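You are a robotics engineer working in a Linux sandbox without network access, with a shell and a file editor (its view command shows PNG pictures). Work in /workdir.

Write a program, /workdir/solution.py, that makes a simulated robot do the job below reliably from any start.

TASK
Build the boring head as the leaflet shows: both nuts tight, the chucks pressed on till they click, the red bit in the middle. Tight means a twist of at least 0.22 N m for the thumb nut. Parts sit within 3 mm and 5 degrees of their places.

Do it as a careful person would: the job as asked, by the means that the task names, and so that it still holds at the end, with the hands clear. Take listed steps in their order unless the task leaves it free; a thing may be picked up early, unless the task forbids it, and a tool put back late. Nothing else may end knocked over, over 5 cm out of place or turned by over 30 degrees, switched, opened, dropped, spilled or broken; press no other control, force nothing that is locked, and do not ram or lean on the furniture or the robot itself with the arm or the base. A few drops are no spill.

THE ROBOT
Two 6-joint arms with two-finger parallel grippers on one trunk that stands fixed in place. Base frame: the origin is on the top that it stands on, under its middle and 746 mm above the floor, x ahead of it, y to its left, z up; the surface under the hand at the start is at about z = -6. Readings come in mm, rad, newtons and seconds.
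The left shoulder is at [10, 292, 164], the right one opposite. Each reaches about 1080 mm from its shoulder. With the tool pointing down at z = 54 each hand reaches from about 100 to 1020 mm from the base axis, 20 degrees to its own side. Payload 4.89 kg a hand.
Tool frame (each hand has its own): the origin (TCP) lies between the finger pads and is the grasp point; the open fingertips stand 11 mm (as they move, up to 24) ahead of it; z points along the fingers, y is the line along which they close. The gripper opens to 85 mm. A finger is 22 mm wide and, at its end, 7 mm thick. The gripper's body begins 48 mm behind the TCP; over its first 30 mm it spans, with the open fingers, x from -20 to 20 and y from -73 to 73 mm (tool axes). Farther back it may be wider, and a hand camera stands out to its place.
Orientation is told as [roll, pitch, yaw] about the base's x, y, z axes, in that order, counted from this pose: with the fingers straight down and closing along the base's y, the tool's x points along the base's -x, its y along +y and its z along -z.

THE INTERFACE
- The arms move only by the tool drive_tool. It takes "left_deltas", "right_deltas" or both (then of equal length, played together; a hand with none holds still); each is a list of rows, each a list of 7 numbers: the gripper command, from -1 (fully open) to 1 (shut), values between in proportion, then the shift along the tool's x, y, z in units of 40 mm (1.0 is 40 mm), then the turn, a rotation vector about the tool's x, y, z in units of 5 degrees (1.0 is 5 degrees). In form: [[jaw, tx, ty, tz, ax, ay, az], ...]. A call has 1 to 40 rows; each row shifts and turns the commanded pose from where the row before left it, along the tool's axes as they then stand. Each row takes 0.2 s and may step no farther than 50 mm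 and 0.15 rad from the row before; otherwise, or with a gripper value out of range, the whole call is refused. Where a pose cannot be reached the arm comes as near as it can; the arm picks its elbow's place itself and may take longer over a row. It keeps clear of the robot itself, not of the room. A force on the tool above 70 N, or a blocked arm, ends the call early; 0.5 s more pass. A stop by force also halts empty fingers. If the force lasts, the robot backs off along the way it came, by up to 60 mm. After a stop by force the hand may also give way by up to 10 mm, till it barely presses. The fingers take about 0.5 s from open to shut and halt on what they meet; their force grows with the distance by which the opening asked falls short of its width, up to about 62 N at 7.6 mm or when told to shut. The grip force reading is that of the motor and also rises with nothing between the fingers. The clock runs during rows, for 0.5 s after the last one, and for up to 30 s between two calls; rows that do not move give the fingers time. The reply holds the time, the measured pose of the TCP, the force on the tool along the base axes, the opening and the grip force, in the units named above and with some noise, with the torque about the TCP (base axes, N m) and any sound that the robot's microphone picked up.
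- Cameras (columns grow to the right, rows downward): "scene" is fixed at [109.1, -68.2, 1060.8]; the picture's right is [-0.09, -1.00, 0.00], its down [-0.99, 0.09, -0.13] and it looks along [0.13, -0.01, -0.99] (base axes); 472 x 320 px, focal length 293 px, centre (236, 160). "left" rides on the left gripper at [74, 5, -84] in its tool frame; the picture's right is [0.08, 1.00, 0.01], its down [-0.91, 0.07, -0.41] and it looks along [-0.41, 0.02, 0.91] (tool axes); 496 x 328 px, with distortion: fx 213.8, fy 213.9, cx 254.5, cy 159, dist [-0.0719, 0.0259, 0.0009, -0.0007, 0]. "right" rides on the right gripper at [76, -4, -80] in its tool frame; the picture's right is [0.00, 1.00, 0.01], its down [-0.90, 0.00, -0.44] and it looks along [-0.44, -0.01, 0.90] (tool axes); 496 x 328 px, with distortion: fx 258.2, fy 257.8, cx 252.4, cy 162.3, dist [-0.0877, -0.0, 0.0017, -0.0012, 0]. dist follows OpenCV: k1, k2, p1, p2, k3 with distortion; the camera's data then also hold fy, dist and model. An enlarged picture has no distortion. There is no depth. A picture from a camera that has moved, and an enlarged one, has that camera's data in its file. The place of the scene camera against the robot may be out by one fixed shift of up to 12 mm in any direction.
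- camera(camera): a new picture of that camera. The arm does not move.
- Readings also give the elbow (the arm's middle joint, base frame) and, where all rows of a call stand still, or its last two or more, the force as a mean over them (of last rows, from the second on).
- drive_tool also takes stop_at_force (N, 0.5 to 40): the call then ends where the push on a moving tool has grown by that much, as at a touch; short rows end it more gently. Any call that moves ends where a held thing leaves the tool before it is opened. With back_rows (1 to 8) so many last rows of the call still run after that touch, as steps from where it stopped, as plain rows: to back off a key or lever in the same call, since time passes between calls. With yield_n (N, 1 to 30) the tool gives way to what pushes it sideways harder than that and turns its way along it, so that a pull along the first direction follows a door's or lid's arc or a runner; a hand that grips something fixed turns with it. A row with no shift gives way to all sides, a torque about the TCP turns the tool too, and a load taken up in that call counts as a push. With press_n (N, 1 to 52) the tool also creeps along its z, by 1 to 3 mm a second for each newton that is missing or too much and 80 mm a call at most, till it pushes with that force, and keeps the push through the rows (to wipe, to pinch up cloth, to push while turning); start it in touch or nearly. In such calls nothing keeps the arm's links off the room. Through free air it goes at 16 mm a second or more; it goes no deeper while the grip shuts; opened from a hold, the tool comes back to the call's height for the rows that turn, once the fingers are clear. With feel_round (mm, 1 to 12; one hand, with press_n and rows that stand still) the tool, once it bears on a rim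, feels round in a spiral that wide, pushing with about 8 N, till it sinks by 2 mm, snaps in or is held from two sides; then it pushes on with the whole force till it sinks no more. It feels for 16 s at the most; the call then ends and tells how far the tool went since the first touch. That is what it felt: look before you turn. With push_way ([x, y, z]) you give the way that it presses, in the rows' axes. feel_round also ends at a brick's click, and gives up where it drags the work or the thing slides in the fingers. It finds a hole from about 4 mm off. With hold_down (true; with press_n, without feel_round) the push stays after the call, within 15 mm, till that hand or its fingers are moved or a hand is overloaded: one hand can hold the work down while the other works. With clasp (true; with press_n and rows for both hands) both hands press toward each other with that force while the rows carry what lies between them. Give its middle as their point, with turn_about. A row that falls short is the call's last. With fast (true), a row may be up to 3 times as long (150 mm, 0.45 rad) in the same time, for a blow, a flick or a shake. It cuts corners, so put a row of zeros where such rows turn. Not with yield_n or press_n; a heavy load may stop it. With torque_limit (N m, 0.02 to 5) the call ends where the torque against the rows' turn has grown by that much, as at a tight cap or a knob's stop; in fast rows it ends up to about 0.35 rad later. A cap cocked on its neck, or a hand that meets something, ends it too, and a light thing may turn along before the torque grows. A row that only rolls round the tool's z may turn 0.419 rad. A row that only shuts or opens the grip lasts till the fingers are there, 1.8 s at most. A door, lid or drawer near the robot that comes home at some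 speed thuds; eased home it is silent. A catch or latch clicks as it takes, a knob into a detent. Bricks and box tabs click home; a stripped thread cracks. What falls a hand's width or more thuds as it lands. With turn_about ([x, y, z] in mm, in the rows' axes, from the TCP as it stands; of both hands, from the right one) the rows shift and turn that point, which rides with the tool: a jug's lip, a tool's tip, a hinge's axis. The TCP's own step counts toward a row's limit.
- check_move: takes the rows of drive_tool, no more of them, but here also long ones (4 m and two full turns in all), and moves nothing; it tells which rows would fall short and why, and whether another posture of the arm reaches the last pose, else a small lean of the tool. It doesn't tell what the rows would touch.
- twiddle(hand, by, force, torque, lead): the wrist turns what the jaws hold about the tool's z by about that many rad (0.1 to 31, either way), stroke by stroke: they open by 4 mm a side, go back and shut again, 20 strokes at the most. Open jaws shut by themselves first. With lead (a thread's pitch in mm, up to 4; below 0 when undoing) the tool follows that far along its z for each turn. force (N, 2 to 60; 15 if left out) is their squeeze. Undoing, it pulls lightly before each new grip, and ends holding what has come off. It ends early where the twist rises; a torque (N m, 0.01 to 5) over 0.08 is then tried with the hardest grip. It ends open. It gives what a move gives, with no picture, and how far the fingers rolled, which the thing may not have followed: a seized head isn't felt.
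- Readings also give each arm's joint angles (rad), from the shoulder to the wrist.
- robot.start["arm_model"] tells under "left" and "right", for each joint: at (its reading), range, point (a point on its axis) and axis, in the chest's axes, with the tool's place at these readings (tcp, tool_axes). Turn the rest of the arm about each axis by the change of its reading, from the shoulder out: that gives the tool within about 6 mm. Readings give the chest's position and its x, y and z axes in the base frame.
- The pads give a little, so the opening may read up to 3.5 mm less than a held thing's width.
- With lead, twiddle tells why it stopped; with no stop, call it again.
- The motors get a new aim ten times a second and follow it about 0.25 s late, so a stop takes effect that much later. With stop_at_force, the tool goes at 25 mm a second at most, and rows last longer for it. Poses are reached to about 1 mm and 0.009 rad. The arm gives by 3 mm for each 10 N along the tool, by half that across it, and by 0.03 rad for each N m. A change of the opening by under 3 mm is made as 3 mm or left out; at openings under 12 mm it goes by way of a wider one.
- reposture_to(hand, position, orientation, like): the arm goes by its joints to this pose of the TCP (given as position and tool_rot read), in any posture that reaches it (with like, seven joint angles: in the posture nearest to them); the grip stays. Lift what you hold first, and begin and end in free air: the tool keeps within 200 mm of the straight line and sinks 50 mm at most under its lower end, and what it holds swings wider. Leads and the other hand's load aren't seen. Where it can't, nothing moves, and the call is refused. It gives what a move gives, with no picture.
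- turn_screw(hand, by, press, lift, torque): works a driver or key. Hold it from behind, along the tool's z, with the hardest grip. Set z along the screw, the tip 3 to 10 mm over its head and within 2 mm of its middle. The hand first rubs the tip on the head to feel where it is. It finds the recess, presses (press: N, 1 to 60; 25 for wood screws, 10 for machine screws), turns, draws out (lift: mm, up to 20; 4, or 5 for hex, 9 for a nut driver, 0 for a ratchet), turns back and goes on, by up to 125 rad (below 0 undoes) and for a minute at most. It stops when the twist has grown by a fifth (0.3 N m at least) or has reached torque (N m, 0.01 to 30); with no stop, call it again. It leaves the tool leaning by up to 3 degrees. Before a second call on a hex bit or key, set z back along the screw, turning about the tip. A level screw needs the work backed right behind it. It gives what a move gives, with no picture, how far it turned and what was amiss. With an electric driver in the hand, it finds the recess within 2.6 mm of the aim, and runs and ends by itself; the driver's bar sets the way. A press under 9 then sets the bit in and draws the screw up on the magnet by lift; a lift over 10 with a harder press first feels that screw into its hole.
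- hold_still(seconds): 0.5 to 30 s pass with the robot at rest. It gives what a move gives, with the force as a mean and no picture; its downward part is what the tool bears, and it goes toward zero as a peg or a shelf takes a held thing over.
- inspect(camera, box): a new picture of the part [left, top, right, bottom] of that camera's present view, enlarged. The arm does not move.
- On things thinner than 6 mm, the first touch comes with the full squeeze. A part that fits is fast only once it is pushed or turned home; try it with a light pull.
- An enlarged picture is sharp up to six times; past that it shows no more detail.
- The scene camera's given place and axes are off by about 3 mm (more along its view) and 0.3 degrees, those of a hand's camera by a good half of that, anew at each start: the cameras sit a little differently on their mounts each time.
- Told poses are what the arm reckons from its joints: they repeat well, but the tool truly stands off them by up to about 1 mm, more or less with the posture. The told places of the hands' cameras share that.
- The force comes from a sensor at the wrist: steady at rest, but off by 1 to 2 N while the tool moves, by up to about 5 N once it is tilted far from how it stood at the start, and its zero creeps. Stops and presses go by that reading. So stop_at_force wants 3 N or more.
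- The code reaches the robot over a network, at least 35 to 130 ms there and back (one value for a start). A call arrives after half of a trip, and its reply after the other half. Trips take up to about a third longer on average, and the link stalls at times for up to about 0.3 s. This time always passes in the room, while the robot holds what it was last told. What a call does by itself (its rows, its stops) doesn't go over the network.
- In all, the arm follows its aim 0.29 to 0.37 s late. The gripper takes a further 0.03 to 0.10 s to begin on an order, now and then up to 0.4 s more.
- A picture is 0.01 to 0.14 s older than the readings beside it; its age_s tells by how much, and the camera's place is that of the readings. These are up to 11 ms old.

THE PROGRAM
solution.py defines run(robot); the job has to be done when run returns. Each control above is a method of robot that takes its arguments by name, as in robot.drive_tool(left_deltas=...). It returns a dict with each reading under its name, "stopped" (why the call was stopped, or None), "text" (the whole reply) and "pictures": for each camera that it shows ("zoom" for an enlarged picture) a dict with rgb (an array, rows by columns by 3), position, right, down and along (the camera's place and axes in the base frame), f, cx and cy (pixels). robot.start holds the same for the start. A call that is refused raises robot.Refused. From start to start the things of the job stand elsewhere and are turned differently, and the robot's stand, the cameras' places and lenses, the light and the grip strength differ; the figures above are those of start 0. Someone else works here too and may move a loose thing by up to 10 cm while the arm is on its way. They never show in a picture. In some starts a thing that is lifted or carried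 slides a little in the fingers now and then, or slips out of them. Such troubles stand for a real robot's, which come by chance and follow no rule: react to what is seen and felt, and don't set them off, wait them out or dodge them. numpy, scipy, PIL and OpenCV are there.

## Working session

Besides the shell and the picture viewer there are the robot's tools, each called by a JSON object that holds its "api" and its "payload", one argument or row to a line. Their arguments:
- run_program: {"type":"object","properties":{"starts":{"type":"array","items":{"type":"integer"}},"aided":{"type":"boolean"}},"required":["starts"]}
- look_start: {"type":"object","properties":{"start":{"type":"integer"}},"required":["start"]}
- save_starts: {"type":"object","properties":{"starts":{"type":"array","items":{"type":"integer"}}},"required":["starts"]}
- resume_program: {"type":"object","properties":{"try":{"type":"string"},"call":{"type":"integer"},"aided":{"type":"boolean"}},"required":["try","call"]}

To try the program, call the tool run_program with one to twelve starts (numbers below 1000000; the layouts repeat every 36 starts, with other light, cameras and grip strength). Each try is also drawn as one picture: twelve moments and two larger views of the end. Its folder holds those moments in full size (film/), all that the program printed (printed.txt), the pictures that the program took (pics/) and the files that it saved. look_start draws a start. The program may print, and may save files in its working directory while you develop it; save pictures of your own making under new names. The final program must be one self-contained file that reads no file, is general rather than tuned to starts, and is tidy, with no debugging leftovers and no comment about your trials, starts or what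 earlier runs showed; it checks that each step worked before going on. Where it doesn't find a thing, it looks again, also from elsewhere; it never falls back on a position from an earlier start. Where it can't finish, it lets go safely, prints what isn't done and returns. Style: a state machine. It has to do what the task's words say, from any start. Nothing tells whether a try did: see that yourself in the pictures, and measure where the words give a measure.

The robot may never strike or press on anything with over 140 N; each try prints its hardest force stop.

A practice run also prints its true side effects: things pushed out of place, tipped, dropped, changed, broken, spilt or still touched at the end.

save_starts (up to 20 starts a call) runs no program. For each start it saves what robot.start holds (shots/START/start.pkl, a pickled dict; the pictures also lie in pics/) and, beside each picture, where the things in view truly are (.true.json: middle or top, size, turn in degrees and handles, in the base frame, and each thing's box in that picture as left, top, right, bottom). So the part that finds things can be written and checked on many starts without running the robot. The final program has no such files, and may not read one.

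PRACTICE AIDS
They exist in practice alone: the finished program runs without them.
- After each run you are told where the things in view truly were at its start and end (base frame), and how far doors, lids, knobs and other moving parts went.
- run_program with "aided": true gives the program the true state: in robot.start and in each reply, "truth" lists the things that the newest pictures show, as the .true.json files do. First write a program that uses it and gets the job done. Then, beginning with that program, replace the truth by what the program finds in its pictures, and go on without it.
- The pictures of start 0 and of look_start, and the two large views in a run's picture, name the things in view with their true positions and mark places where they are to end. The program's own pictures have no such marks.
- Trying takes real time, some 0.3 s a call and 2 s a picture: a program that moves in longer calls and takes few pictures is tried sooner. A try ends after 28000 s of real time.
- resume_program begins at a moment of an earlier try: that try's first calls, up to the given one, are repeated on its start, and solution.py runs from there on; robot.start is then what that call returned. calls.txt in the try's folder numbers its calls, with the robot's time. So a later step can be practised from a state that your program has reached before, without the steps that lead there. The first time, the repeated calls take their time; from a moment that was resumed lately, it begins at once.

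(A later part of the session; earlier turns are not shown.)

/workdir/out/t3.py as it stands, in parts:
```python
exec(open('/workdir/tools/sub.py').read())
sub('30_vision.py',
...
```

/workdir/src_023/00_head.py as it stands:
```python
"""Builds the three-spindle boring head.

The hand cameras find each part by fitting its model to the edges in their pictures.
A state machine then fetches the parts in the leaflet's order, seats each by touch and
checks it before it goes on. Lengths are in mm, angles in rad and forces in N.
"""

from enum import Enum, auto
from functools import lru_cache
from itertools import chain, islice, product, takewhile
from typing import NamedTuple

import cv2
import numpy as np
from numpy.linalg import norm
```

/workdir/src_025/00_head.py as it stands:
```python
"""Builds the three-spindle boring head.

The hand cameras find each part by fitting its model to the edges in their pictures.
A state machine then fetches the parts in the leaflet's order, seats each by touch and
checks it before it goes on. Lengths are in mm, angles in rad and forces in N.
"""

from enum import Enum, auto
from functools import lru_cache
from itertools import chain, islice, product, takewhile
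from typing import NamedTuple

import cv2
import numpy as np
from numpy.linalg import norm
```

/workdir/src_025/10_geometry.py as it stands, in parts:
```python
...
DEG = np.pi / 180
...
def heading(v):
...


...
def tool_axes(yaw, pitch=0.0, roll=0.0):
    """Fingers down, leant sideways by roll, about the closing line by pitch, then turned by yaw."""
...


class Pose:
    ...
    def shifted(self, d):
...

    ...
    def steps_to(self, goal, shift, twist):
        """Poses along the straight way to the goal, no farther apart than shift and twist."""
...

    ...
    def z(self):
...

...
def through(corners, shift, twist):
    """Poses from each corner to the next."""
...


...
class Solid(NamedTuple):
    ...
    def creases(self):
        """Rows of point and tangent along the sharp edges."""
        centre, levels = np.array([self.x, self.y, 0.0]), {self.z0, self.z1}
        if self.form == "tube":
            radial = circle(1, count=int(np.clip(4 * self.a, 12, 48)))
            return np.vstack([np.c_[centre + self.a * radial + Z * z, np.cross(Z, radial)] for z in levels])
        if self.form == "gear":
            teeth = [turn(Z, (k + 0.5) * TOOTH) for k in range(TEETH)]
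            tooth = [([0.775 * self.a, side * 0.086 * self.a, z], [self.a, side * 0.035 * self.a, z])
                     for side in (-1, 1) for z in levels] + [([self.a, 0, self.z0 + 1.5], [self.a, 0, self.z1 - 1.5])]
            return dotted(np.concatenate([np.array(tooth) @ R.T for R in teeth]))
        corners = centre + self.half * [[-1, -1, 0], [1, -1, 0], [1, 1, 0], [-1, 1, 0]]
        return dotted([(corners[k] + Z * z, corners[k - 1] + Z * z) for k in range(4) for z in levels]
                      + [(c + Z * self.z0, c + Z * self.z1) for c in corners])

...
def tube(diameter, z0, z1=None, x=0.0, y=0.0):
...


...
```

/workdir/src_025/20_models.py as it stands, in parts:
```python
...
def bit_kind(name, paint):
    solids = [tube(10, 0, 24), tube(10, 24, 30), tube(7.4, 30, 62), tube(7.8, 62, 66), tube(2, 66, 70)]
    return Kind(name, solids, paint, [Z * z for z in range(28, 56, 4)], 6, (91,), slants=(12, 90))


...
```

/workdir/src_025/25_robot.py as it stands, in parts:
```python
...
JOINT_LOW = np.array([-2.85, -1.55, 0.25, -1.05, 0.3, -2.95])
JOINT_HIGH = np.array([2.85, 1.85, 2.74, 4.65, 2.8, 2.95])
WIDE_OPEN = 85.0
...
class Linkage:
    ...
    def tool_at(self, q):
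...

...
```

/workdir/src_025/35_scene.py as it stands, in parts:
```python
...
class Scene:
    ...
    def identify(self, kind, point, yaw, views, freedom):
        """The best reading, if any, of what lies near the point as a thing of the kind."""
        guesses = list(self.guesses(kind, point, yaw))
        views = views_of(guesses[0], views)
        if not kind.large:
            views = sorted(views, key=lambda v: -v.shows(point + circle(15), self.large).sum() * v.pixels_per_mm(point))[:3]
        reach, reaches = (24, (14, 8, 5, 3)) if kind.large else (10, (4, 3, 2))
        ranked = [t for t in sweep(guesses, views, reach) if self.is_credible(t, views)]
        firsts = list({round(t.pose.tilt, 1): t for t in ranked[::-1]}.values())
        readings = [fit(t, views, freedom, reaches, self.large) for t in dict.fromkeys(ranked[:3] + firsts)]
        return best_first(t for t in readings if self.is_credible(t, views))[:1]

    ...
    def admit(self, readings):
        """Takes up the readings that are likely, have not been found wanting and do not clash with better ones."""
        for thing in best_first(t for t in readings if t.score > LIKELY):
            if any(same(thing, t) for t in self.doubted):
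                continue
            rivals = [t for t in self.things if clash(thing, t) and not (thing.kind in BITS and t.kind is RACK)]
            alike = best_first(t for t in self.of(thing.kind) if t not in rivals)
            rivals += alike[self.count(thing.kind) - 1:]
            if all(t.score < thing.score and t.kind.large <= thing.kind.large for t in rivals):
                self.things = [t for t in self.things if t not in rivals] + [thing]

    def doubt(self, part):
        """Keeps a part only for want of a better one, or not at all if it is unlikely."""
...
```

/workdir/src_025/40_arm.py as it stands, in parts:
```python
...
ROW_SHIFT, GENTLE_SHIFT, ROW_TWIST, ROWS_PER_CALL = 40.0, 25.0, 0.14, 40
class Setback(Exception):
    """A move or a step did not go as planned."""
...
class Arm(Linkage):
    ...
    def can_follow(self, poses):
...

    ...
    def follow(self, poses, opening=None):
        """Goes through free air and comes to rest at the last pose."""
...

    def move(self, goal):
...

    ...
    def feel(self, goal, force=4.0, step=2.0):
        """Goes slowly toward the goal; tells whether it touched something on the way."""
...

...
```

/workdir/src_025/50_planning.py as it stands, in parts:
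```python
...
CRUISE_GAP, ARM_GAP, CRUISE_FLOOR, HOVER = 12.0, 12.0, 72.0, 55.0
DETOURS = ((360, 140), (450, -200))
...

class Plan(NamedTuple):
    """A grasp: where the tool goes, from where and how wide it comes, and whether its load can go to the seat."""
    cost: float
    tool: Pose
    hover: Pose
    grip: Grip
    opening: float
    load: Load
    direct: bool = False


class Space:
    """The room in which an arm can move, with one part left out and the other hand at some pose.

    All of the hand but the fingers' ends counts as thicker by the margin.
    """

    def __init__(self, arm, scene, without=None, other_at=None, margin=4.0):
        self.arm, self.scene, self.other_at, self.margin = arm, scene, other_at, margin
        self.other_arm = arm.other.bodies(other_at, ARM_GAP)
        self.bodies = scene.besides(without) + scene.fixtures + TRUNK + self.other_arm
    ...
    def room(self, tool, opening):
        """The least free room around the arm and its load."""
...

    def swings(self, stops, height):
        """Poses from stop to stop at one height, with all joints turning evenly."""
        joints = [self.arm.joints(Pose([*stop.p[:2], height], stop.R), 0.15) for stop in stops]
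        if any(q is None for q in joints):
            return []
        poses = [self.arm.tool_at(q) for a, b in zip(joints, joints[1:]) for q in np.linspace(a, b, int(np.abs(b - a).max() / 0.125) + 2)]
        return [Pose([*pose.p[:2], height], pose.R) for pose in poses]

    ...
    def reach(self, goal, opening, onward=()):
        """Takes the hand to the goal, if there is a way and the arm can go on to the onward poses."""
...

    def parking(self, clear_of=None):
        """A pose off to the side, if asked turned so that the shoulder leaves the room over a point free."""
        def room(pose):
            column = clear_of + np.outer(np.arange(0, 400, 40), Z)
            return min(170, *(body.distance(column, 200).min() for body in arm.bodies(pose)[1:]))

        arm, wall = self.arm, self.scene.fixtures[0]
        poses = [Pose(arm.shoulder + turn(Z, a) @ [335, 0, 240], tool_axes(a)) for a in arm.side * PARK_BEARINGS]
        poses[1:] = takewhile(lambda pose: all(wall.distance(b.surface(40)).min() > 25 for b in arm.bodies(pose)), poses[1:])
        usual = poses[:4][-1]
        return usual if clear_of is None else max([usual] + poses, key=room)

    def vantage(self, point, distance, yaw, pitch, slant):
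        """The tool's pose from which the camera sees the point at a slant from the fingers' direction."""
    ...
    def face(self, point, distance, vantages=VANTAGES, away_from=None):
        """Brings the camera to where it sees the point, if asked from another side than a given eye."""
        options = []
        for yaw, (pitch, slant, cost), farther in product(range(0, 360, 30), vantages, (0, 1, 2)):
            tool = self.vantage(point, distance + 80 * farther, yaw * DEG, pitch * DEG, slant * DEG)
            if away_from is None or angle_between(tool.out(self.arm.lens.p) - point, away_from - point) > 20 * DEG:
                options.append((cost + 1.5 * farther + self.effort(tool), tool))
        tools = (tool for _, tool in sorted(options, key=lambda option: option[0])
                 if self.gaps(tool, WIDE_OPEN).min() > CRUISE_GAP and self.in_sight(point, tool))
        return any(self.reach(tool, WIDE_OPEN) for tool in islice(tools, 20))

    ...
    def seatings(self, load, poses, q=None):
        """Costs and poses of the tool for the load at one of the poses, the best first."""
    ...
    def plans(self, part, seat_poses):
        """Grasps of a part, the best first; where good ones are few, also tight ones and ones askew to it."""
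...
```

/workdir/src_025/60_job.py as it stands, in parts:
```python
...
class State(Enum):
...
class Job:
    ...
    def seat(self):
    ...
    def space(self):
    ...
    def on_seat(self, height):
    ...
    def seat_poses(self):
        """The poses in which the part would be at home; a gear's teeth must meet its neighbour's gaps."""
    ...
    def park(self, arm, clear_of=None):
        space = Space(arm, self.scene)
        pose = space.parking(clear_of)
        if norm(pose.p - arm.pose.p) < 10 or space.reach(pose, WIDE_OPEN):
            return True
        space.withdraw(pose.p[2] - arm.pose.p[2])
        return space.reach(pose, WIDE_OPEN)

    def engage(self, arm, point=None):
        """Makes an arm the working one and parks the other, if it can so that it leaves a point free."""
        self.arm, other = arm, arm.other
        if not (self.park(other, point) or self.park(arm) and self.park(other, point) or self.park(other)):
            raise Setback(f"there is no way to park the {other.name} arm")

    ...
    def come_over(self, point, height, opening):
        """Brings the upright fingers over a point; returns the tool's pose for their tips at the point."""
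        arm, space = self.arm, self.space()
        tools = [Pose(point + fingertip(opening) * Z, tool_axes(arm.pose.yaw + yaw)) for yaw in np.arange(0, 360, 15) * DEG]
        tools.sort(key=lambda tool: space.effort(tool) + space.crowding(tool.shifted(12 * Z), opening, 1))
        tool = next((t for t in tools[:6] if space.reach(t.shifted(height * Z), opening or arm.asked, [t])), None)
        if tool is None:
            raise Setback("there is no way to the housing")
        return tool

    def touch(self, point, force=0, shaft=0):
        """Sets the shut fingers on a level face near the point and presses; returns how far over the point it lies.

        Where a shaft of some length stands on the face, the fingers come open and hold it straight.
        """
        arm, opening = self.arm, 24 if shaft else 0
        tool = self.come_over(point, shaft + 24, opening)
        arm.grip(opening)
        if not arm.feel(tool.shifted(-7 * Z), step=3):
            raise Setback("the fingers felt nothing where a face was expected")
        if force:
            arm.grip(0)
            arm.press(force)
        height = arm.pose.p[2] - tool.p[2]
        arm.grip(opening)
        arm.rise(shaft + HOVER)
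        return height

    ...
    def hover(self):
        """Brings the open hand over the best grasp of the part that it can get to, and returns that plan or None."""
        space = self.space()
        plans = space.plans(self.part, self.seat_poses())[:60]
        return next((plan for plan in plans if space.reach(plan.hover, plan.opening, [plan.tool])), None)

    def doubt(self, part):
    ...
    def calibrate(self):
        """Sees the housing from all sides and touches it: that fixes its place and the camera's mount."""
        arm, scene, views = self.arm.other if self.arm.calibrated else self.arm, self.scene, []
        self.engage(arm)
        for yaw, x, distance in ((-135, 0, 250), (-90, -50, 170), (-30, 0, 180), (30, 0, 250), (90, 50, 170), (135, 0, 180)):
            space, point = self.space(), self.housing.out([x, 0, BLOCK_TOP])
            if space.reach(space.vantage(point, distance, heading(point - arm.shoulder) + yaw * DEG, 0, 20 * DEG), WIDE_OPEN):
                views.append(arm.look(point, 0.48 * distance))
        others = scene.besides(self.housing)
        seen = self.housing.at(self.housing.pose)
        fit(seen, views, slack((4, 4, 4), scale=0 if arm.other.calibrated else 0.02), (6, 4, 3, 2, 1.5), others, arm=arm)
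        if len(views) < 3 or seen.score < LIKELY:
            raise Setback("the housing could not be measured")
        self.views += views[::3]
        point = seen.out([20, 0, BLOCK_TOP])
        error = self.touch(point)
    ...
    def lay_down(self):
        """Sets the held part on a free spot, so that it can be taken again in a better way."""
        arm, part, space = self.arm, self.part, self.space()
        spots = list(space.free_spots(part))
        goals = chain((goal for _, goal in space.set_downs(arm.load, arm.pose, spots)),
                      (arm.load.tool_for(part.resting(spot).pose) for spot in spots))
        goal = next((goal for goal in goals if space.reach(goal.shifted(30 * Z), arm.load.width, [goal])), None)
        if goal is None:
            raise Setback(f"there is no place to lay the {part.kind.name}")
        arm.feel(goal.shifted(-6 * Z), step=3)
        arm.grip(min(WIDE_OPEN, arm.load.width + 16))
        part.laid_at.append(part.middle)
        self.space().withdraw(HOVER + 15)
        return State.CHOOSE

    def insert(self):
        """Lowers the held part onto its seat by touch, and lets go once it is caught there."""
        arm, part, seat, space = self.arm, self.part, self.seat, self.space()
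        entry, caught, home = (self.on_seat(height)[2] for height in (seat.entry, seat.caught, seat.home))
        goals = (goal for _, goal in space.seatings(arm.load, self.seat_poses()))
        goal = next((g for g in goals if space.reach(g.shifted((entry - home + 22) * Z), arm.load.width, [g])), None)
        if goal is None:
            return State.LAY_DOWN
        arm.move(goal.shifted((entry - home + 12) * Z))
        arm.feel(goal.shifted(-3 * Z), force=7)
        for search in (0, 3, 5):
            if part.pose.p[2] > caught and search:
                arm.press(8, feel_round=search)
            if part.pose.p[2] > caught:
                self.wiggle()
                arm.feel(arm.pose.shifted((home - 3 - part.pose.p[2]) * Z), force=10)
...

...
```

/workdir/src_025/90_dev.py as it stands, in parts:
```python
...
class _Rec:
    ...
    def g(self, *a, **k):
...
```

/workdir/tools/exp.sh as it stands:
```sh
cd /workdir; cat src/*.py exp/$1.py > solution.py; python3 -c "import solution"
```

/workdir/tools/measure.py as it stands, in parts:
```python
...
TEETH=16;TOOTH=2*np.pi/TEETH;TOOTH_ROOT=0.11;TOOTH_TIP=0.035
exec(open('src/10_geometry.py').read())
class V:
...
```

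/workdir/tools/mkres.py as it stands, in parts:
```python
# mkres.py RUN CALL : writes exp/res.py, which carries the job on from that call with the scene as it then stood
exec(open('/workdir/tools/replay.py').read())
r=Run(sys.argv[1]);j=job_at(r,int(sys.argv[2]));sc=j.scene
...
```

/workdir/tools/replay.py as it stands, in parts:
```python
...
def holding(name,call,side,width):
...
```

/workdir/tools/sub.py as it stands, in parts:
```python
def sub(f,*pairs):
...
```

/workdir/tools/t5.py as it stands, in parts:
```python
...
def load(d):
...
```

```bash
cd /workdir && cat > /tmp/e1.py <<'EOF'
exec(open('/workdir/tools/sub.py').read())
sub('00_head.py', "from itertools import chain, islice, product, takewhile", "from itertools import chain, islice, product, takewhile, tee")
sub('50_planning.py',
"""class Plan(NamedTuple):""",
'''class Aim(NamedTuple):
    """A pose for the tool, and the one in free air to which the hand comes first, as wide as the opening."""
    tool: Pose
    hover: Pose
    opening: float = WIDE_OPEN


class Plan(NamedTuple):''',
'''    """A grasp: where the tool goes, from where and how wide it comes, and whether its load can go to the seat."""''',
'''    """An aim for a grasp, with its cost, its load and whether that can go straight to the seat."""''',
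"""class Space:
""",
'''class Trip:
    """The search for a way from where the hand is to a goal; each sort of route is a list of poses, or None."""

    LEVERS = np.array([700, 700, 600, 350, 300, 120])

    def __init__(self, space, goal, opening):
        self.space, self.arm, self.opening = space, space.arm, opening
        self.ends = self.start, self.goal = space.arm.pose, goal
        self.rooms = np.array([space.room(end, opening) for end in self.ends])

    def apart(self, pose):
        return np.array([norm((pose.p - end.p)[:2]) for end in self.ends])

    def is_clear(self, pose):
        """Whether there is room at a pose; near the ends, little more is asked for than there is at them."""
        return self.space.room(pose, self.opening) > min(CRUISE_GAP, *(self.rooms + 0.1 * self.apart(pose) - 3))

    def is_aloft(self, pose):
        """Whether the hand points down and is high enough to pass over what may lie on the table unseen."""
        heights = [end.p[2] - 5 for end in self.ends] + 0.25 * self.apart(pose)
        return pose.z[2] < -0.4 and pose.p[2] > min(self.space.scene.table + 2 * CRUISE_FLOOR, *heights)

    def swings(self, stops, height):
        """Poses from stop to stop at one height, with all joints turning evenly."""
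        joints = [self.arm.joints(Pose([*stop.p[:2], height], stop.R), 0.15) for stop in stops]
        if any(q is None for q in joints):
            return []
        steps = [q for a, b in zip(joints, joints[1:]) for q in np.linspace(a, b, int(np.abs(b - a).max() / 0.125) + 2)]
        return [Pose([*pose.p[:2], height], pose.R) for pose in map(self.arm.tool_at, steps)]

    def plain_route(self):
        """Up, across and down, as low as may be."""
        vias = [[]] + [[Pose([x, y * self.arm.side, 0], tool_axes(0))] for x, y in DETOURS]
        low, high = sorted(end.p[2] for end in self.ends)
        heights = [*(high + np.array([0, 35, 70, 120, 190, 280])), *np.arange(low, high, 45)[::-1]]
        for via, height in product(vias, heights):
            across = self.swings([self.start, *via, self.goal], height)
            poses = through([self.start, *across, self.goal], ROW_SHIFT, ROW_TWIST)
            if across and all(map(self.is_clear, poses)):
                return poses
        return None

    def advance(self, q, target):
        """The joint angles in small steps toward the target, as far as the way is free."""
        def is_free(step):
            pose = self.arm.tool_at(step)
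            return self.is_aloft(pose) and self.is_clear(pose)

        return [q, *takewhile(is_free, np.linspace(q, target, int(norm((target - q) * self.LEVERS) / 16) + 2)[1:])]

    def winding_route(self):
        """Found by growing trees of joint moves from both ends till they meet."""
        ends = [self.arm.joints(end, 0.15) for end in self.ends]
        if any(q is None for q in ends) or self.rooms[1] < 0:
            return None
        low, high = np.maximum(np.min(ends, 0) - 0.7, JOINT_LOW), np.minimum(np.max(ends, 0) + 0.7, JOINT_HIGH)
        trees = [[[q]] for q in ends]
        for number, target in enumerate(np.random.default_rng(0).uniform(low, high, (300, 6))):
            for tree in trees[::1 if number % 2 else -1]:
                branch = tree[norm((np.array([b[-1] for b in tree]) - target) * self.LEVERS, axis=1).argmin()]
                target = self.advance(branch[-1], target)[-1]
                tree.append(branch + [target])
            there, back = trees[0][-1], trees[1][-1]
            if np.allclose(there[-1], back[-1]):
                poses = map(self.arm.tool_at, self.straightened(there + back[-2::-1]))
                return through([self.start, *poses, self.goal], ROW_SHIFT, ROW_TWIST)
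        return None

    def straightened(self, corners):
        """Small steps along the corners of a way, cutting across wherever that is free."""
        for last in range(len(corners) - 1, 0, -1):
            steps = self.advance(corners[0], corners[last])
            if last == 1 or np.allclose(steps[-1], corners[last]):
                return steps + self.straightened(corners[last:])
        return corners


class Space:
''',
("    def swings(self, stops, height):\n        \"\"\"Poses from stop to stop at one height, with all joints turning evenly.\"\"\"\n        joints = [self.arm.joints(Pose([*stop.p[:2], height], stop.R), 0.15) for stop in stops]\n        if any(q is None for q in joints):\n            return []\n        poses =", "    def parking("),
'''    def reach(self, aims):
        """Takes the hand to the hover of the first aim that the arm can get to; returns that aim, or None."""
        aims, again = tee(aims)
        for route, choice in ((Trip.plain_route, aims), (Trip.winding_route, islice(again, 4))):
            for aim in choice:
                poses = route(Trip(self, aim.hover, aim.opening))
                if poses and self.arm.can_follow(poses + [aim.tool]):
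                    self.arm.follow(poses, None if self.arm.load else aim.opening)
                    return aim
        return None

    def withdraw(self, height):
        """Lifts the hand by the height, or by as much of it as is free: straight up, or else back along the fingers."""
        arm, start = self.arm, self.arm.pose
        least = min(self.room(start, arm.opening), 5) - 3
        for lift, way in product(np.arange(height, 0, -20), (Z, start.z / min(start.z[2], -0.5))):
            poses = start.steps_to(start.shifted(lift * way), GENTLE_SHIFT, ROW_TWIST)
            if all(self.room(pose, arm.opening) > least for pose in poses) and arm.can_follow(poses):
                return arm.follow(poses)

''',
"""        return any(self.reach(tool, WIDE_OPEN) for tool in islice(tools, 20))""",
"""        return self.reach(Aim(tool, tool) for tool in islice(tools, 20))""")
sub('60_job.py',
("        if norm(pose.p - arm.pose.p) < 10 or space.reach(pose, WIDE_OPEN):", "    def engage"),
"""        return norm(pose.p - arm.pose.p) < 10 or space.reach([Aim(pose, pose)])

""",
("        tool = next((t for t in tools[:6] if space.reach", "    def touch"),
"""        aim = space.reach(Aim(tool, tool.shifted(height * Z), opening or arm.asked) for tool in tools[:6])
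        if not aim:
            raise Setback("there is no way to the housing")
        return aim.tool

""",
"""            if space.reach(space.vantage(point, distance, heading(point - arm.shoulder) + yaw * DEG, 0, 20 * DEG), WIDE_OPEN):
""",
"""            tool = space.vantage(point, distance, heading(point - arm.shoulder) + yaw * DEG, 0, 20 * DEG)
            if space.reach([Aim(tool, tool)]):
""",
"""        plans = space.plans(self.part, self.seat_poses())[:60]
        return next((plan for plan in plans if space.reach(plan.hover, plan.opening, [plan.tool])), None)
""",
"""        return space.reach(space.plans(self.part, self.seat_poses())[:60])
""",
"""        goal = next((goal for goal in goals if space.reach(goal.shifted(30 * Z), arm.load.width, [goal])), None)
        if goal is None:
            raise Setback(f"there is no place to lay the {part.kind.name}")
        arm.feel(goal.shifted(-6 * Z), step=3)
""",
"""        aim = space.reach(Aim(goal, goal.shifted(30 * Z), arm.load.width) for goal in goals)
        if not aim:
            raise Setback(f"there is no place to lay the {part.kind.name}")
        arm.feel(aim.tool.shifted(-6 * Z), step=3)
""",
"""        goal = next((g for g in goals if space.reach(g.shifted((entry - home + 22) * Z), arm.load.width, [g])), None)
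        if goal is None:
            return State.LAY_DOWN
        arm.move(goal.shifted((entry - home + 12) * Z))
        arm.feel(goal.shifted(-3 * Z), force=7)
""",
"""        aim = space.reach(Aim(goal, goal.shifted((entry - home + 22) * Z), arm.load.width) for goal in goals)
        if not aim:
            return State.LAY_DOWN
        arm.move(aim.hover.shifted(-10 * Z))
        arm.feel(aim.tool.shifted(-3 * Z), force=7)
""")
EOF
python3 /tmp/e1.py && sh tools/build.sh && cat tools/mock.py | head -60; cat tools/runlog.py; for d in runs/025_* runs/023_*; do awk -v d=$d '/>INSERT/{p=$0;n=NR} />LAY_DOWN/{if(l ~ />INSERT/) print d, l} /^[0-9]+s #/{l=$0}' $d/printed.txt; done
```

```text
1920 solution.py
# kinematic stand-in for the robot, with things placed from saved truth; tests the planning alone
exec(open('/workdir/tools/env.py').read())
from scipy.spatial.transform import Rotation
class Mock:
    class Refused(Exception): pass
    def __init__(s,st):
        s.st=st;s.P={h:Pose(st[h+'_position'],tool_axes(0)) for h in('left','right')};s.o={'left':85,'right':85};s.start=s.reply();s.n=0
    def reply(s):
        r=dict(stopped=None,text='')
        for h,P in s.P.items():
            q=Linkage(1 if h=='left' else -1).joints(P,.2)
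            r.update({h+'_position':list(P.p),h+'_tool_rot':list(Rotation.from_matrix(P.R@np.diag([-1.,1,-1])).as_euler('xyz')),h+'_joint angles':list(np.insert(q,2,0)),h+'_opening':s.o[h]})
        return r
    def camera(s,camera): return s.st
    def check_move(s,**k): return dict(text='every row is in reach')
    def drive_tool(s,**k):
        h='left' if 'left_deltas' in k else 'right'
        for r in k[h+'_deltas']:
            r=np.array(r);assert norm(r[1:4])*40<50 and norm(r[4:])*5*DEG<.15;s.P[h]=s.P[h]*Pose(r[1:4]*40,turn(r[4:],5*DEG));s.o[h]=(1-r[0])*42.5;s.n+=1
        return s.reply()
if __name__=='__main__':
  import os
  for s in map(int,sys.argv[1:]):
    st=pickle.load(open(f'shots/{s}/start.pkl','rb'));rb=Mock(st);j=Job(rb);sc=j.scene
    sc.table,sc.scale,_,th=pickle.load(open(f'out/scene{s}.pkl','rb'));KK={k.name:k for k in list(globals().values()) if isinstance(k,Kind)};print('==',s)
    for n,p,R,q in th: sc.things.append(Thing(KK[n],Pose(p,R),sc.scale));sc.things[-1].score=q
    truth=pickle.load(open(f'runs/011_start{s}/log.pkl','rb'))[1];T=[true_thing(t,sc.scale) for t in truth if t['name'] in NAMES]
    d=np.median([u.middle-t.middle for t in sc.things for u in T if u.kind is t.kind and norm(u.middle-t.middle)<12],axis=0);sc.table+=d[2]
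    for t in sc.things:t.pose=t.pose.shifted(d)
    for u in T:
        u.score=.9;low=u.surface(2)[:,2].min()-sc.table
        if low<3:u.pose=u.pose.shifted(-low*Z)
    sc.things=[t for t in sc.things if t.kind not in GRIPS and not(t.kind is LEAFLET and s in(18,73)) or t.kind in GRIPS and sum(u.kind is t.kind for u in T)<count_of(t.kind) and not any(clash(t,u) for u in T)]+T
    sc.place_bench(Pose(j.housing.pose.p,attitude(wrap(j.housing.pose.yaw-np.pi/2,np.pi))))
    for a in j.arms:a.rise(400-a.pose.p[2])
    while j.todo:
        if j.choose() is State.SEARCH: print('missing',j.seat.kind.name);j.todo.pop(0);continue
        part=j.part;arms=sorted(j.arms,key=j.prospect)
        for a in arms:
            t0=time.time();n=rb.n;j.engage(a,part.middle);f=j.space().face(part.middle,170);t1=time.time();sp=j.space();pl=sp.plans(part,j.seat_poses());t2=time.time()
            p=next((p for p in pl[:60] if sp.reach(p.tool.shifted(HOVER*Z),p.opening)),None)
            if not(p and f and p.cost<7+31*(part.kind is CHUCK)+3*(part.kind is WASHER)) or time.time()-t0>6:
                print(f'{part.kind.name} {part.score:.2f} {part.middle.round()} t{part.pose.tilt/DEG:.0f} {a.name} face {f} {t1-t0:.1f}+{t2-t1:.1f}+{time.time()-t2:.1f}s rows {rb.n-n} plans {len(pl)}',p and (round(float(p.cost),1),tuple(p.grip)[:4],round(p.opening),p.direct,round(float(p.tool.R[2,1]),2)),a.other.pose.p.round())
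            if p:break
        part.pose=j.seat_poses()[0];sc.seated.append(part);j.todo.pop(0)
exec(open('/workdir/tools/env.py').read())
import re
class Run:
    class Refused(Exception): pass
    def __init__(s,d):
        s.d=d=glob.glob(f'/workdir/runs/{d}')[0];s.log=pickle.load(open(d+'/log.pkl','rb'));s.start=s.log[0][2];s.txt=open(d+'/printed.txt').read()
        s.arms={'left':Arm(s,'left',1),'right':Arm(s,'right',-1)};l,r=s.arms.values();l.other,r.other=r,l
        m=re.findall(r'mount \[(.*?)\] offset \[(.*?)\] s (\S+) \[(.*?)\]',s.txt);f=lambda t:np.array(t.split(),float)
        for a,e in zip((l,r),m): a.mount=f(e[0])/[1,1,1,1e3,1e3,1e3];a.offset=f(e[1]);s.scale=float(e[2]);s.hp=f(e[3]);s.table=s.hp[2]
    def reply(s,i):
        r=dict(s.log[i][2]);r['pictures']={n:dict(p,rgb=cv2.imdecode(p['rgb'],1)) for n,p in r['pictures'].items()};return r
    def camera(s,camera): return s.reply(1 if camera=='left' else 2)
    def inspect(s,**k): return s.reply(s.i)
    def view(s,i):
        while s.log[i][0]!='inspect': i-=1
        s.i=i
        for a in s.arms.values(): a.note(next(e[2] for e in s.log[i::-1] if a.name+'_position' in e[2]))
        a=s.arms[s.log[i][1]['camera']];v=a.picture([0]*4);v.tool=a.pose;v.i=i;return v
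    def views(s,a,b): return [s.view(i) for i in range(a,b+1) if s.log[i][0]=='inspect']
    def truth(s,i):
        t=s.log[i][2].get('truth',[]);t=t['things'] if isinstance(t,dict) else t
        return [true_thing(x,s.scale) for x in t if x['name'] in NAMES]
    def near(s,v,kind=None):
        return min((t for t in s.truth(v.i) if kind in(None,t.kind)),key=lambda t:norm(v.project(t.middle)-v.size/2))
runs/025_start21 1424s #642 >INSERT r chuck
runs/025_start21 1456s #664 >INSERT r chuck
runs/025_start27 1345s #669 >INSERT r black bit
runs/025_start27 1380s #691 >INSERT r black bit
runs/025_start27 1534s #785 >INSERT r black bit
runs/025_start27 1569s #807 >INSERT r black bit
runs/025_start29 612s #387 >INSERT r washer
runs/025_start29 1953s #826 >INSERT l black bit
runs/025_start29 2079s #902 >INSERT r black bit
runs/025_start30 1006s #492 >INSERT r nut
runs/025_start30 1013s #494 >INSERT r nut
runs/025_start30 1029s #498 >INSERT r nut
runs/025_start30 1046s #502 >INSERT r nut
runs/025_start30 1064s #506 >INSERT r nut
runs/025_start30 1083s #510 >INSERT r nut
runs/023_start39 1678s #771 >INSERT r chuck
runs/023_start39 1714s #793 >INSERT r chuck
runs/023_start41 1037s #550 >INSERT r nut
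runs/023_start42 948s #528 >INSERT r washer
runs/023_start42 1207s #610 >INSERT r nut
runs/023_start42 2058s #982 >INSERT r black bit
runs/023_start44 1474s #663 >INSERT r chuck
runs/023_start44 1511s #685 >INSERT r chuck
runs/023_start52 940s #496 >INSERT r nut
```

```bash
cd /workdir && cat > /tmp/e2.py <<'EOF'
exec(open('/workdir/tools/sub.py').read())
sub('50_planning.py',
("    def advance(self, q, target):", "    def winding_route"),
'''    def steps(self, q, target):
        return list(np.linspace(q, target, int(norm((target - q) * self.LEVERS) / 16) + 2)[1:])

    def advance(self, q, target):
        """The joint angles up to which the straight way toward the target is free."""
        for step in self.steps(q, target):
            pose = self.arm.tool_at(step)
            if not (self.is_aloft(pose) and self.is_clear(pose)):
                break
            q = step
        return q

''',
"target = self.advance(branch[-1], target)[-1]", "target = self.advance(branch[-1], target)",
("        for last in range(len(corners) - 1, 0, -1):", "class Space"),
'''        for last in range(len(corners) - 1, 0, -1):
            if last == 1 or np.allclose(self.advance(corners[0], corners[last]), corners[last]):
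                return self.steps(corners[0], corners[last]) + self.straightened(corners[last:])
        return []


''')
EOF
python3 /tmp/e2.py && sh tools/build.sh && cat > tools/routes.py <<'EOF'
exec(open('/workdir/tools/replay.py').read())
W={'chuck':18,'bit':7.6,'washer':22,'nut':29.3}
C=[('025_start21',642,1,'chuck'),('025_start21',664,1,'chuck'),('025_start27',669,1,'bit'),('025_start27',785,1,'bit'),('025_start29',387,1,'washer'),('025_start29',826,0,'bit'),('025_start29',902,1,'bit'),('025_start30',492,1,'nut'),('023_start39',771,1,'chuck'),('023_start41',550,1,'nut'),('023_start42',528,1,'washer'),('023_start42',610,1,'nut'),('023_start42',982,1,'bit'),('023_start44',663,1,'chuck'),('023_start52',496,1,'nut')]
for name,call,side,k in C[int(sys.argv[1])::int(sys.argv[2])]:
    r,j,a=holding(name,call,side,W[k]);sp=j.space();seat=j.seat
    entry,home=(j.on_seat(h)[2] for h in (seat.entry,seat.home))
    G=[g for _,g in sp.seatings(a.load,j.seat_poses())];t=time.process_time();p0=a.pose.p;n=j.robot.n
    print(name,call,k,p0.round(),'goals',len(G),'rooms',[Trip(sp,g.shifted((entry-home+22)*Z),a.load.width).rooms.round() for g in G[:2]],'other',a.other.pose.p.round(),end=' ')
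    aim=sp.reach(Aim(g,g.shifted((entry-home+22)*Z),a.load.width) for g in G)
    print('->',aim and [g is aim.tool for g in G].index(True),'rows',j.robot.n-n,f'{time.process_time()-t:.1f}s',flush=True)
EOF
export OMP_NUM_THREADS=1 OPENBLAS_NUM_THREADS=1; (python3 tools/routes.py 0 2 > /tmp/a.txt 2>&1 & python3 tools/routes.py 1 2 > /tmp/b.txt 2>&1; wait); cat /tmp/a.txt /tmp/b.txt
```

```text
1923 solution.py
025_start21 642 chuck [174. -89. 108.] goals 23 rooms [array([ 1., 19.]), array([ 1., 19.])] other [380. 518. 404.] -> 0 rows 66 2.8s
025_start27 669 bit [ 299. -201.  127.] goals 22 rooms [array([  1., 141.]), array([  1., 141.])] other [381. 517. 405.] -> 0 rows 84 3.3s
025_start29 387 washer [ 319. -157.  104.] goals 23 rooms [array([ 3., 31.]), array([ 3., 30.])] other [381. 518. 402.] -> 0 rows 84 4.3s
025_start29 902 bit [ 310. -283.  134.] goals 23 rooms [array([18., 27.]), array([18., 26.])] other [382. 518. 406.] -> 0 rows 113 4.0s
023_start39 771 chuck [ 256. -191.  111.] goals 22 rooms [array([16., 19.]), array([16., 20.])] other [379. 517. 405.] -> 0 rows 94 3.5s
023_start42 528 washer [ 276. -198.  105.] goals 23 rooms [array([ 8., 29.]), array([ 8., 27.])] other [380. 518. 404.] -> 0 rows 87 4.3s
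023_start42 982 bit [ 271. -247.  134.] goals 22 rooms [array([ 10., 131.]), array([ 10., 131.])] other [380. 517. 405.] -> 0 rows 94 3.6s
023_start52 496 nut [ 108. -194.   91.] goals 23 rooms [array([18., 30.]), array([18., 34.])] other [379. 517. 405.] -> 0 rows 86 3.1s
025_start21 664 chuck [174. -87. 108.] goals 23 rooms [array([ 4., 19.]), array([ 4., 19.])] other [380. 518. 404.] -> 0 rows 65 2.8s
025_start27 785 bit [ 305. -243.  127.] goals 18 rooms [array([72., 25.]), array([72., 25.])] other [381. 516. 406.] -> 0 rows 114 4.0s
025_start29 826 bit [ 314. -204.  131.] goals 22 rooms [array([ 15., 131.]), array([ 15., 131.])] other [ 380. -317.  406.] -> 0 rows 37 3.7s
025_start30 492 nut [-134. -127.  100.] goals 23 rooms [array([ 1., 41.]), array([ 1., 36.])] other [379. 517. 406.] -> None rows 0 7.9s
023_start41 550 nut [ 167. -154.   94.] goals 22 rooms [array([71., 42.]), array([71., 42.])] other [379. 518. 404.] -> 0 rows 39 2.0s
023_start42 610 nut [ 230. -126.  102.] goals 23 rooms [array([ 6., 38.]), array([ 6., 39.])] other [381. 518. 403.] -> 0 rows 82 3.8s
023_start44 663 chuck [174. -89. 107.] goals 22 rooms [array([18., 21.]), array([18., 21.])] other [382. 519. 402.] -> 0 rows 58 2.5s
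```

```bash
cd /workdir && cat > /tmp/e3.py <<'EOF'
exec(open('/workdir/tools/sub.py').read())
sub('10_geometry.py', "count=int(np.clip(4 * self.a, 12, 48))", "count=int(min(4 * self.a, 48))")
sub('20_models.py', "tube(7.4, 30, 62), tube(7.8, 62, 66), tube(2, 66, 70)]", "tube(6.4, 30, 63), tube(7.8, 63, 66), tube(1, 66, 70)]")
sub('35_scene.py',
"""        firsts = list({round(t.pose.tilt, 1): t for t in ranked[::-1]}.values())
""",
"""        firsts = list({(round(t.pose.tilt, 1), t.pose.z @ ranked[0].pose.z < -0.5): t for t in ranked[::-1]}.values())
""",
"""                self.things = [t for t in self.things if t not in rivals] + [thing]
""",
"""                self.things = [t for t in self.things if t not in rivals] + [thing]
                self.doubted = [t for t in self.doubted if t not in rivals]
""")
EOF
python3 /tmp/e3.py && sh tools/build.sh; cat tools/env.py; ls -t /tmp/*.py | head; W=200 sh tools/g.sh 025_start29 '#902 >INSERT' 3 70
```

```text
1924 solution.py
import sys,glob,pickle,time,json
sys.path.insert(0,'/workdir/tools')
from mont import mont
for f in sorted(glob.glob('/workdir/src/[0-8]*.py')): exec(compile(open(f).read(),f,'exec'))
np.set_printoptions(precision=2,suppress=True,linewidth=200)
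cv2.setNumThreads(1)
NAMES={'ball bearing':BEARING,'geared spindle':SPINDLE,'thumb nut':NUT,'quick chuck':CHUCK,'gear cover':COVER,'thick washer':WASHER,'red dowel bit':RED_BIT,'black dowel bit':BLACK_BIT}
def draw(v,things,others=(),k=2,block=False):
    im=cv2.resize(v.rgb[:,:,::-1],None,fx=k,fy=k,interpolation=cv2.INTER_CUBIC)
    if block:
        g=np.stack(np.meshgrid(np.arange(4,v.size[0]-4,6),np.arange(4,v.size[1]-4,6)),-1).reshape(-1,2);c=v.camera;d=np.c_[(g-v.centre)/v.f,np.ones(len(g))]@c.R.T;P=c.p+d*(-c.p[2]/d[:,2:])
        for a in g[~v.shows(P)]: cv2.circle(im,tuple((a*k).astype(int)),1,(255,0,255),-1)
    for t in things:
        for a in v.project(v.outline(t,[o for o in others if o is not t])[0]):cv2.circle(im,tuple(np.round((a*k+(k-1)/2)*16).astype(int)),10,(0,255,0),-1,cv2.LINE_AA,4)
    return im
class FA:
    def __init__(s): s.mount=np.zeros(6);s.offset=np.zeros(3)
def views_from(log,names=None):
    arms={'left':FA(),'right':FA()};vs=[]
    for e in log:
        if names and e['name'] not in names: continue
        p=dict(e['pic'])
        if p['rgb'].ndim<3:p['rgb']=cv2.imdecode(p['rgb'],1)
        a=arms[e['hand']];a.pose=Pose(e['p'],e['R']);sd=1 if e['hand']=='left' else -1;L=Linkage(sd);O=Linkage(-sd)
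        b=TRUNK+[Body(a.pose,finger_solids(e['open']))]+[link_body(*l) for l in L.links(np.delete(e['q'],2))[:2]+O.links(O.joints(Pose([380,-sd*520,400],tool_axes(0))))[:2]]
        vs.append(View(p,a,b))
    return vs,arms
def true_thing(t,s):
    R=attitude(t['yaw']*DEG,t['tilt']*DEG);return Thing(NAMES[t['name']],Pose(np.array(t['centre'])-R[:,2]*t['size'][2]/2,R),s)
/tmp/e3.py
/tmp/e2.py
/tmp/e1.py
/tmp/t.py
/tmp/ts.py
/tmp/e.py
/tmp/v18.py
/tmp/f.py
/tmp/v15.py
/tmp/a.py
 PLAN 1 (7.6, 38, 0, 0) o21 lean0 skew0
2072s #897 >PICK r black bit
 #898 dr stop_5 p[ 310.6 -283.2 66.4] F[-1 1 1] o21.1 
2079s #902 >INSERT r black bit
2079s #902 >LAY_DOWN r black bit
 #905 dr stop_4 p[ 217. -129.5 62.4] F[0 1 2] o7.7 TOUCH 
2092s #908 >EXAMINE r black bit
 plans 16 0.4s 1.8 (7.6, 38, 0, 0) o21 True
 plans 16 0.5s 5.1 (7.6, 42, 20, 4) o21 True
 confirm black bit 0.00 [ 216.5 -129.3 34.1] t0 y0 moved [0. 0. 0.] 
DOUBT: black bit 0.00 [ 216.5 -129.3 34.1] t0 y0
2100s #914 >SEARCH r black bit
 found black bit 0.44 [ 252.8 -110.6 4.1] t91 y-144 LACKS ['black bit']
2106s #920 >SEARCH r black bit
 found black bit 0.46 [ 252.8 -110.9 3.7] t91 y-133 LACKS ['black bit']
2113s #926 >SEARCH r black bit
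 found black bit 0.47 [ 253.3 -110.7 3.6] t91 y-133 LACKS ['black bit']
2121s #932 >SEARCH r black bit
 found LACKS ['black bit']
2129s #938 >SEARCH r black bit
 found LACKS ['black bit']
2139s #944 >SEARCH r black bit
 found LACKS ['black bit']
2149s #950 >SEARCH r black bit
 found LACKS ['black bit']
2156s #956 >SEARCH r black bit
 found black bit 0.59 [ 251.2 -109.7 3.3] t91 y-138 LACKS []
2164s #962 >EXAMINE r black bit
 plans 36 2.9s 24.4 (10, 26, 90, 3.4) o24 False
 plans 6 2.7s 24.2 (10, 26, 90, 3.4) o24 False
 confirm black bit 0.53 [ 251.8 -109.8 3.6] t91 y-138 moved [ 0.5 -0.1 0.3] 
DOUBT: black bit 0.53 [ 251.8 -109.8 3.6] t91 y-138
2181s #968 >SEARCH r black bit
 found LACKS ['black bit']
2186s #974 >SEARCH r black bit
 found LACKS ['black bit']
2194s #980 >SEARCH r black bit
 found LACKS ['black bit']
2203s #986 >SEARCH r black bit
 found LACKS ['black bit']
2213s #992 >SEARCH r black bit
 found LACKS ['black bit']
2228s #1000 >SEARCH l black bit
 found LACKS ['black bit']
2240s #1006 >SEARCH l black bit
 found LACKS ['black bit']
2250s #1012 >SEARCH l black bit
 found LACKS ['black bit']
2259s #1018 >SEARCH l black bit
 found LACKS ['black bit']
2265s #1024 >SEARCH l black bit
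2275s #1026 >SEARCH r black bit
 found LACKS ['black bit']
2281s #1032 >SEARCH r black bit
 found LACKS ['black bit']
2287s #1038 >SEARCH r black bit
2298s #1040 >SEARCH l black bit
 found LACKS ['black bit']
2306s #1046 >SEARCH l black bit
 found LACKS ['black bit']
2312s #1052 >SEARCH l black bit
 found LACKS ['black bit']
2319s #1058 >SEARCH l black bit
 found LACKS ['black bit']
2326s #1064 >SEARCH l black bit
2338s #1066 >SEARCH l black bit
 found LACKS ['black bit']
2346s #1072 >SEARCH l black bit
 found LACKS ['black bit']
2351s #1078 >SEARCH l black bit
2365s #1080 >SEARCH l black bit
 found LACKS ['black bit']
2372s #1086 >SEARCH l black bit
2382s #1088 >SEARCH l black bit
..........
```

```bash
cd /workdir && export OMP_NUM_THREADS=1 OPENBLAS_NUM_THREADS=1; python3 tools/mkres.py 025_start29 908 && echo "LIMIT = 3600" >> exp/res.py && sh tools/exp.sh res
```

```text
(no output)
```

{"api": "resume_program", "payload": {
  "try": "025_start29",
  "call": 908
}}

```text
start 29: the program ran to its end; ended at 2276 s after 95 calls; force stops 0; side effects: none; picture: runs/026_start29/film.png
truly, at the start (base frame, mm): ball bearing middle [165.0, 40.0, 5.0], turned -22.0 degrees; geared spindle middle [274.0, 313.0, 30.0], turned 78.0 degrees; ball bearing middle [344.0, 484.0, 5.0], turned 161.0 degrees; geared spindle middle [437.0, 289.0, 30.0], turned 65.0 degrees; ball bearing middle [139.0, 234.0, 5.0], turned -137.0 degrees; geared spindle middle [225.0, 466.0, 30.0], turned -41.0 degrees; gear cover middle [382.0, 66.0, 14.0], turned -96.0 degrees; thick washer middle [321.0, -113.0, 28.0], turned -94.0 degrees; thick washer middle [318.0, -156.0, 28.0], turned -94.0 degrees; quick chuck middle [423.0, -125.0, 9.0], turned 143.0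 degrees; quick chuck middle [193.0, -152.0, 9.0], turned -119.0 degrees; quick chuck middle [132.0, -248.0, 9.0], turned 98.0 degrees; thumb nut middle [434.0, 236.0, 7.0], turned -96.0 degrees; thumb nut middle [246.0, 373.0, 7.0], turned -104.0 degrees; head leaflet middle [613.0, 66.0, 131.0], turned -90.0 degrees
truly, at the end (base frame, mm): black dowel bit middle [281.0, 38.0, 124.0], turned -73.0 degrees; red dowel bit middle [283.0, 77.0, 124.0], turned -6.0 degrees; black dowel bit middle [286.0, 116.0, 124.0], turned -37.0 degrees; gear cover middle [283.0, 77.0, 43.0], turned -94.0 degrees; thick washer middle [288.0, 163.0, 60.0], turned -52.0 degrees; quick chuck middle [281.0, 38.0, 87.0], turned -34.0 degrees; quick chuck middle [283.0, 77.0, 87.0], turned -86.0 degrees; quick chuck middle [286.0, 116.0, 87.0], turned -57.0 degrees; thumb nut middle [278.0, -9.0, 70.0], turned 129.0 degrees; thumb nut middle [289.0, 163.0, 70.0], turned -166.0 degrees
```

```bash
cd /workdir; grep -v '^$' runs/026_start29/printed.txt | cut -c1-190 | head -90
```

```text
2092s #2 >EXAMINE l black bit
   plans 16 0.4s 1.7 (7.6, 38, 0, 0) o21 True
   plans 16 0.5s 5.1 (7.6, 42, 20, 4) o21 True
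   confirm black bit 0.00 [ 216.5 -129.3   34.1] t0 y0 moved [0. 0. 0.] 
DOUBT:  black bit 0.00 [ 216.5 -129.3   34.1] t0 y0
2108s #10 >SEARCH l black bit
   found black bit 0.47 [319.5  44.3   9.4] t91 y-96 LACKS ['black bit']
2126s #18 >SEARCH r black bit
   found  LACKS ['black bit']
2132s #24 >SEARCH r black bit
   confirm black bit 0.00 [319.5  44.3   9.4] t91 y-96 moved [0. 0. 0.] 
DOUBT:  black bit 0.00 [319.5  44.3   9.4] t91 y-96
2144s #32 >SEARCH r black bit
2144s #32 >SEARCH r black bit
   found black bit 0.46 [ 253.  -111.1    4.2] t91 y-133 LACKS ['black bit']
2148s #38 >SEARCH r black bit
   found black bit 0.57 [ 251.6 -109.6    3.5] t91 y-138 LACKS []
2154s #44 >EXAMINE r black bit
   plans 36 2.3s 24.3 (10, 26, 90, 3.4) o24 False
   plans 16 2.8s 24.0 (10, 26, 90, 3.4) o24 False
   confirm black bit 0.58 [ 251.9 -109.7    3.6] t91 y-138 moved [ 0.4 -0.1  0.2] 
2171s #50 >APPROACH r black bit
   plans 16 2.9s 24.2 (10, 26, 90, 3.4) o24 False
   confirm black bit 0.60 [ 251.8 -109.5    3.6] t91 y-138 moved [-0.1  0.1  0. ] 
   plans 16 2.9s 23.7 (10, 26, 90, 3.4) o24 False
   PLAN 24 (10, 26, 90, 3.4) o24 lean1 skew0
2183s #55 >PICK r black bit
  #56 dr stop_5 p[ 246.4 -115.1   23.7] F[-1  1  1] o23.5  
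2190s #58 >LAY_DOWN r black bit
  #61 dr stop_4 p[ 184.3 -101.8   24. ] F[-2  1  2] o9.6 TOUCH 
2199s #64 >EXAMINE r black bit
   plans 7 0.5s 11.2 (7.6, 44, 45, -6.3) o21 True
   plans 10 3.0s 10.9 (7.6, 44, 45, -6.3) o21 True
   confirm black bit 0.59 [ 190.4 -105.7    3.6] t91 y150 moved [-0.1 -0.2  0.1] 
2211s #70 >APPROACH r black bit
   plans 10 3.0s 11.1 (7.6, 44, 45, -6.3) o21 True
   confirm black bit 0.61 [ 190.5 -105.8    3.6] t91 y150 moved [ 0.1 -0.   0. ] 
   plans 10 3.0s 10.6 (7.6, 44, 45, -6.3) o21 True
   PLAN 11 (7.6, 44, 45, -6.3) o21 lean46 skew0
2223s #75 >PICK r black bit
  #76 dr stop_5 p[ 218.5 -121.5   24.2] F[0 1 4] o21.1 TOUCH 
2231s #80 >INSERT r black bit
     x 28 right hand would fall short: row 22, 23, 24, 25, 26, 27, 28 (row 22: the arm would meet the other arm; short by 17.0 mm and 0.017 rad; another posture
  #86 dr stop_7 p[268.  108.3 156.5] F[-3  1  1] o7.7 TOUCH 
  #87 dr press22 p[265.7 107.2 155.7] F[-5 -1 23] o7.7  
   foot-home black bit [-0.2  1.2  1.5]
2263s #89 >FASTEN r black bit
2263s #89 >CHECK r black bit
   fit check black bit 0.68 [285.5 116.4 124.3] t0 y26 moved [ 0.3 -0.2  1.5]
The black bit at +39 mm is seated.
   checked 
2266s #92 >FINISH r black bit
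END sim 2276s real 193s cpu 48s
```

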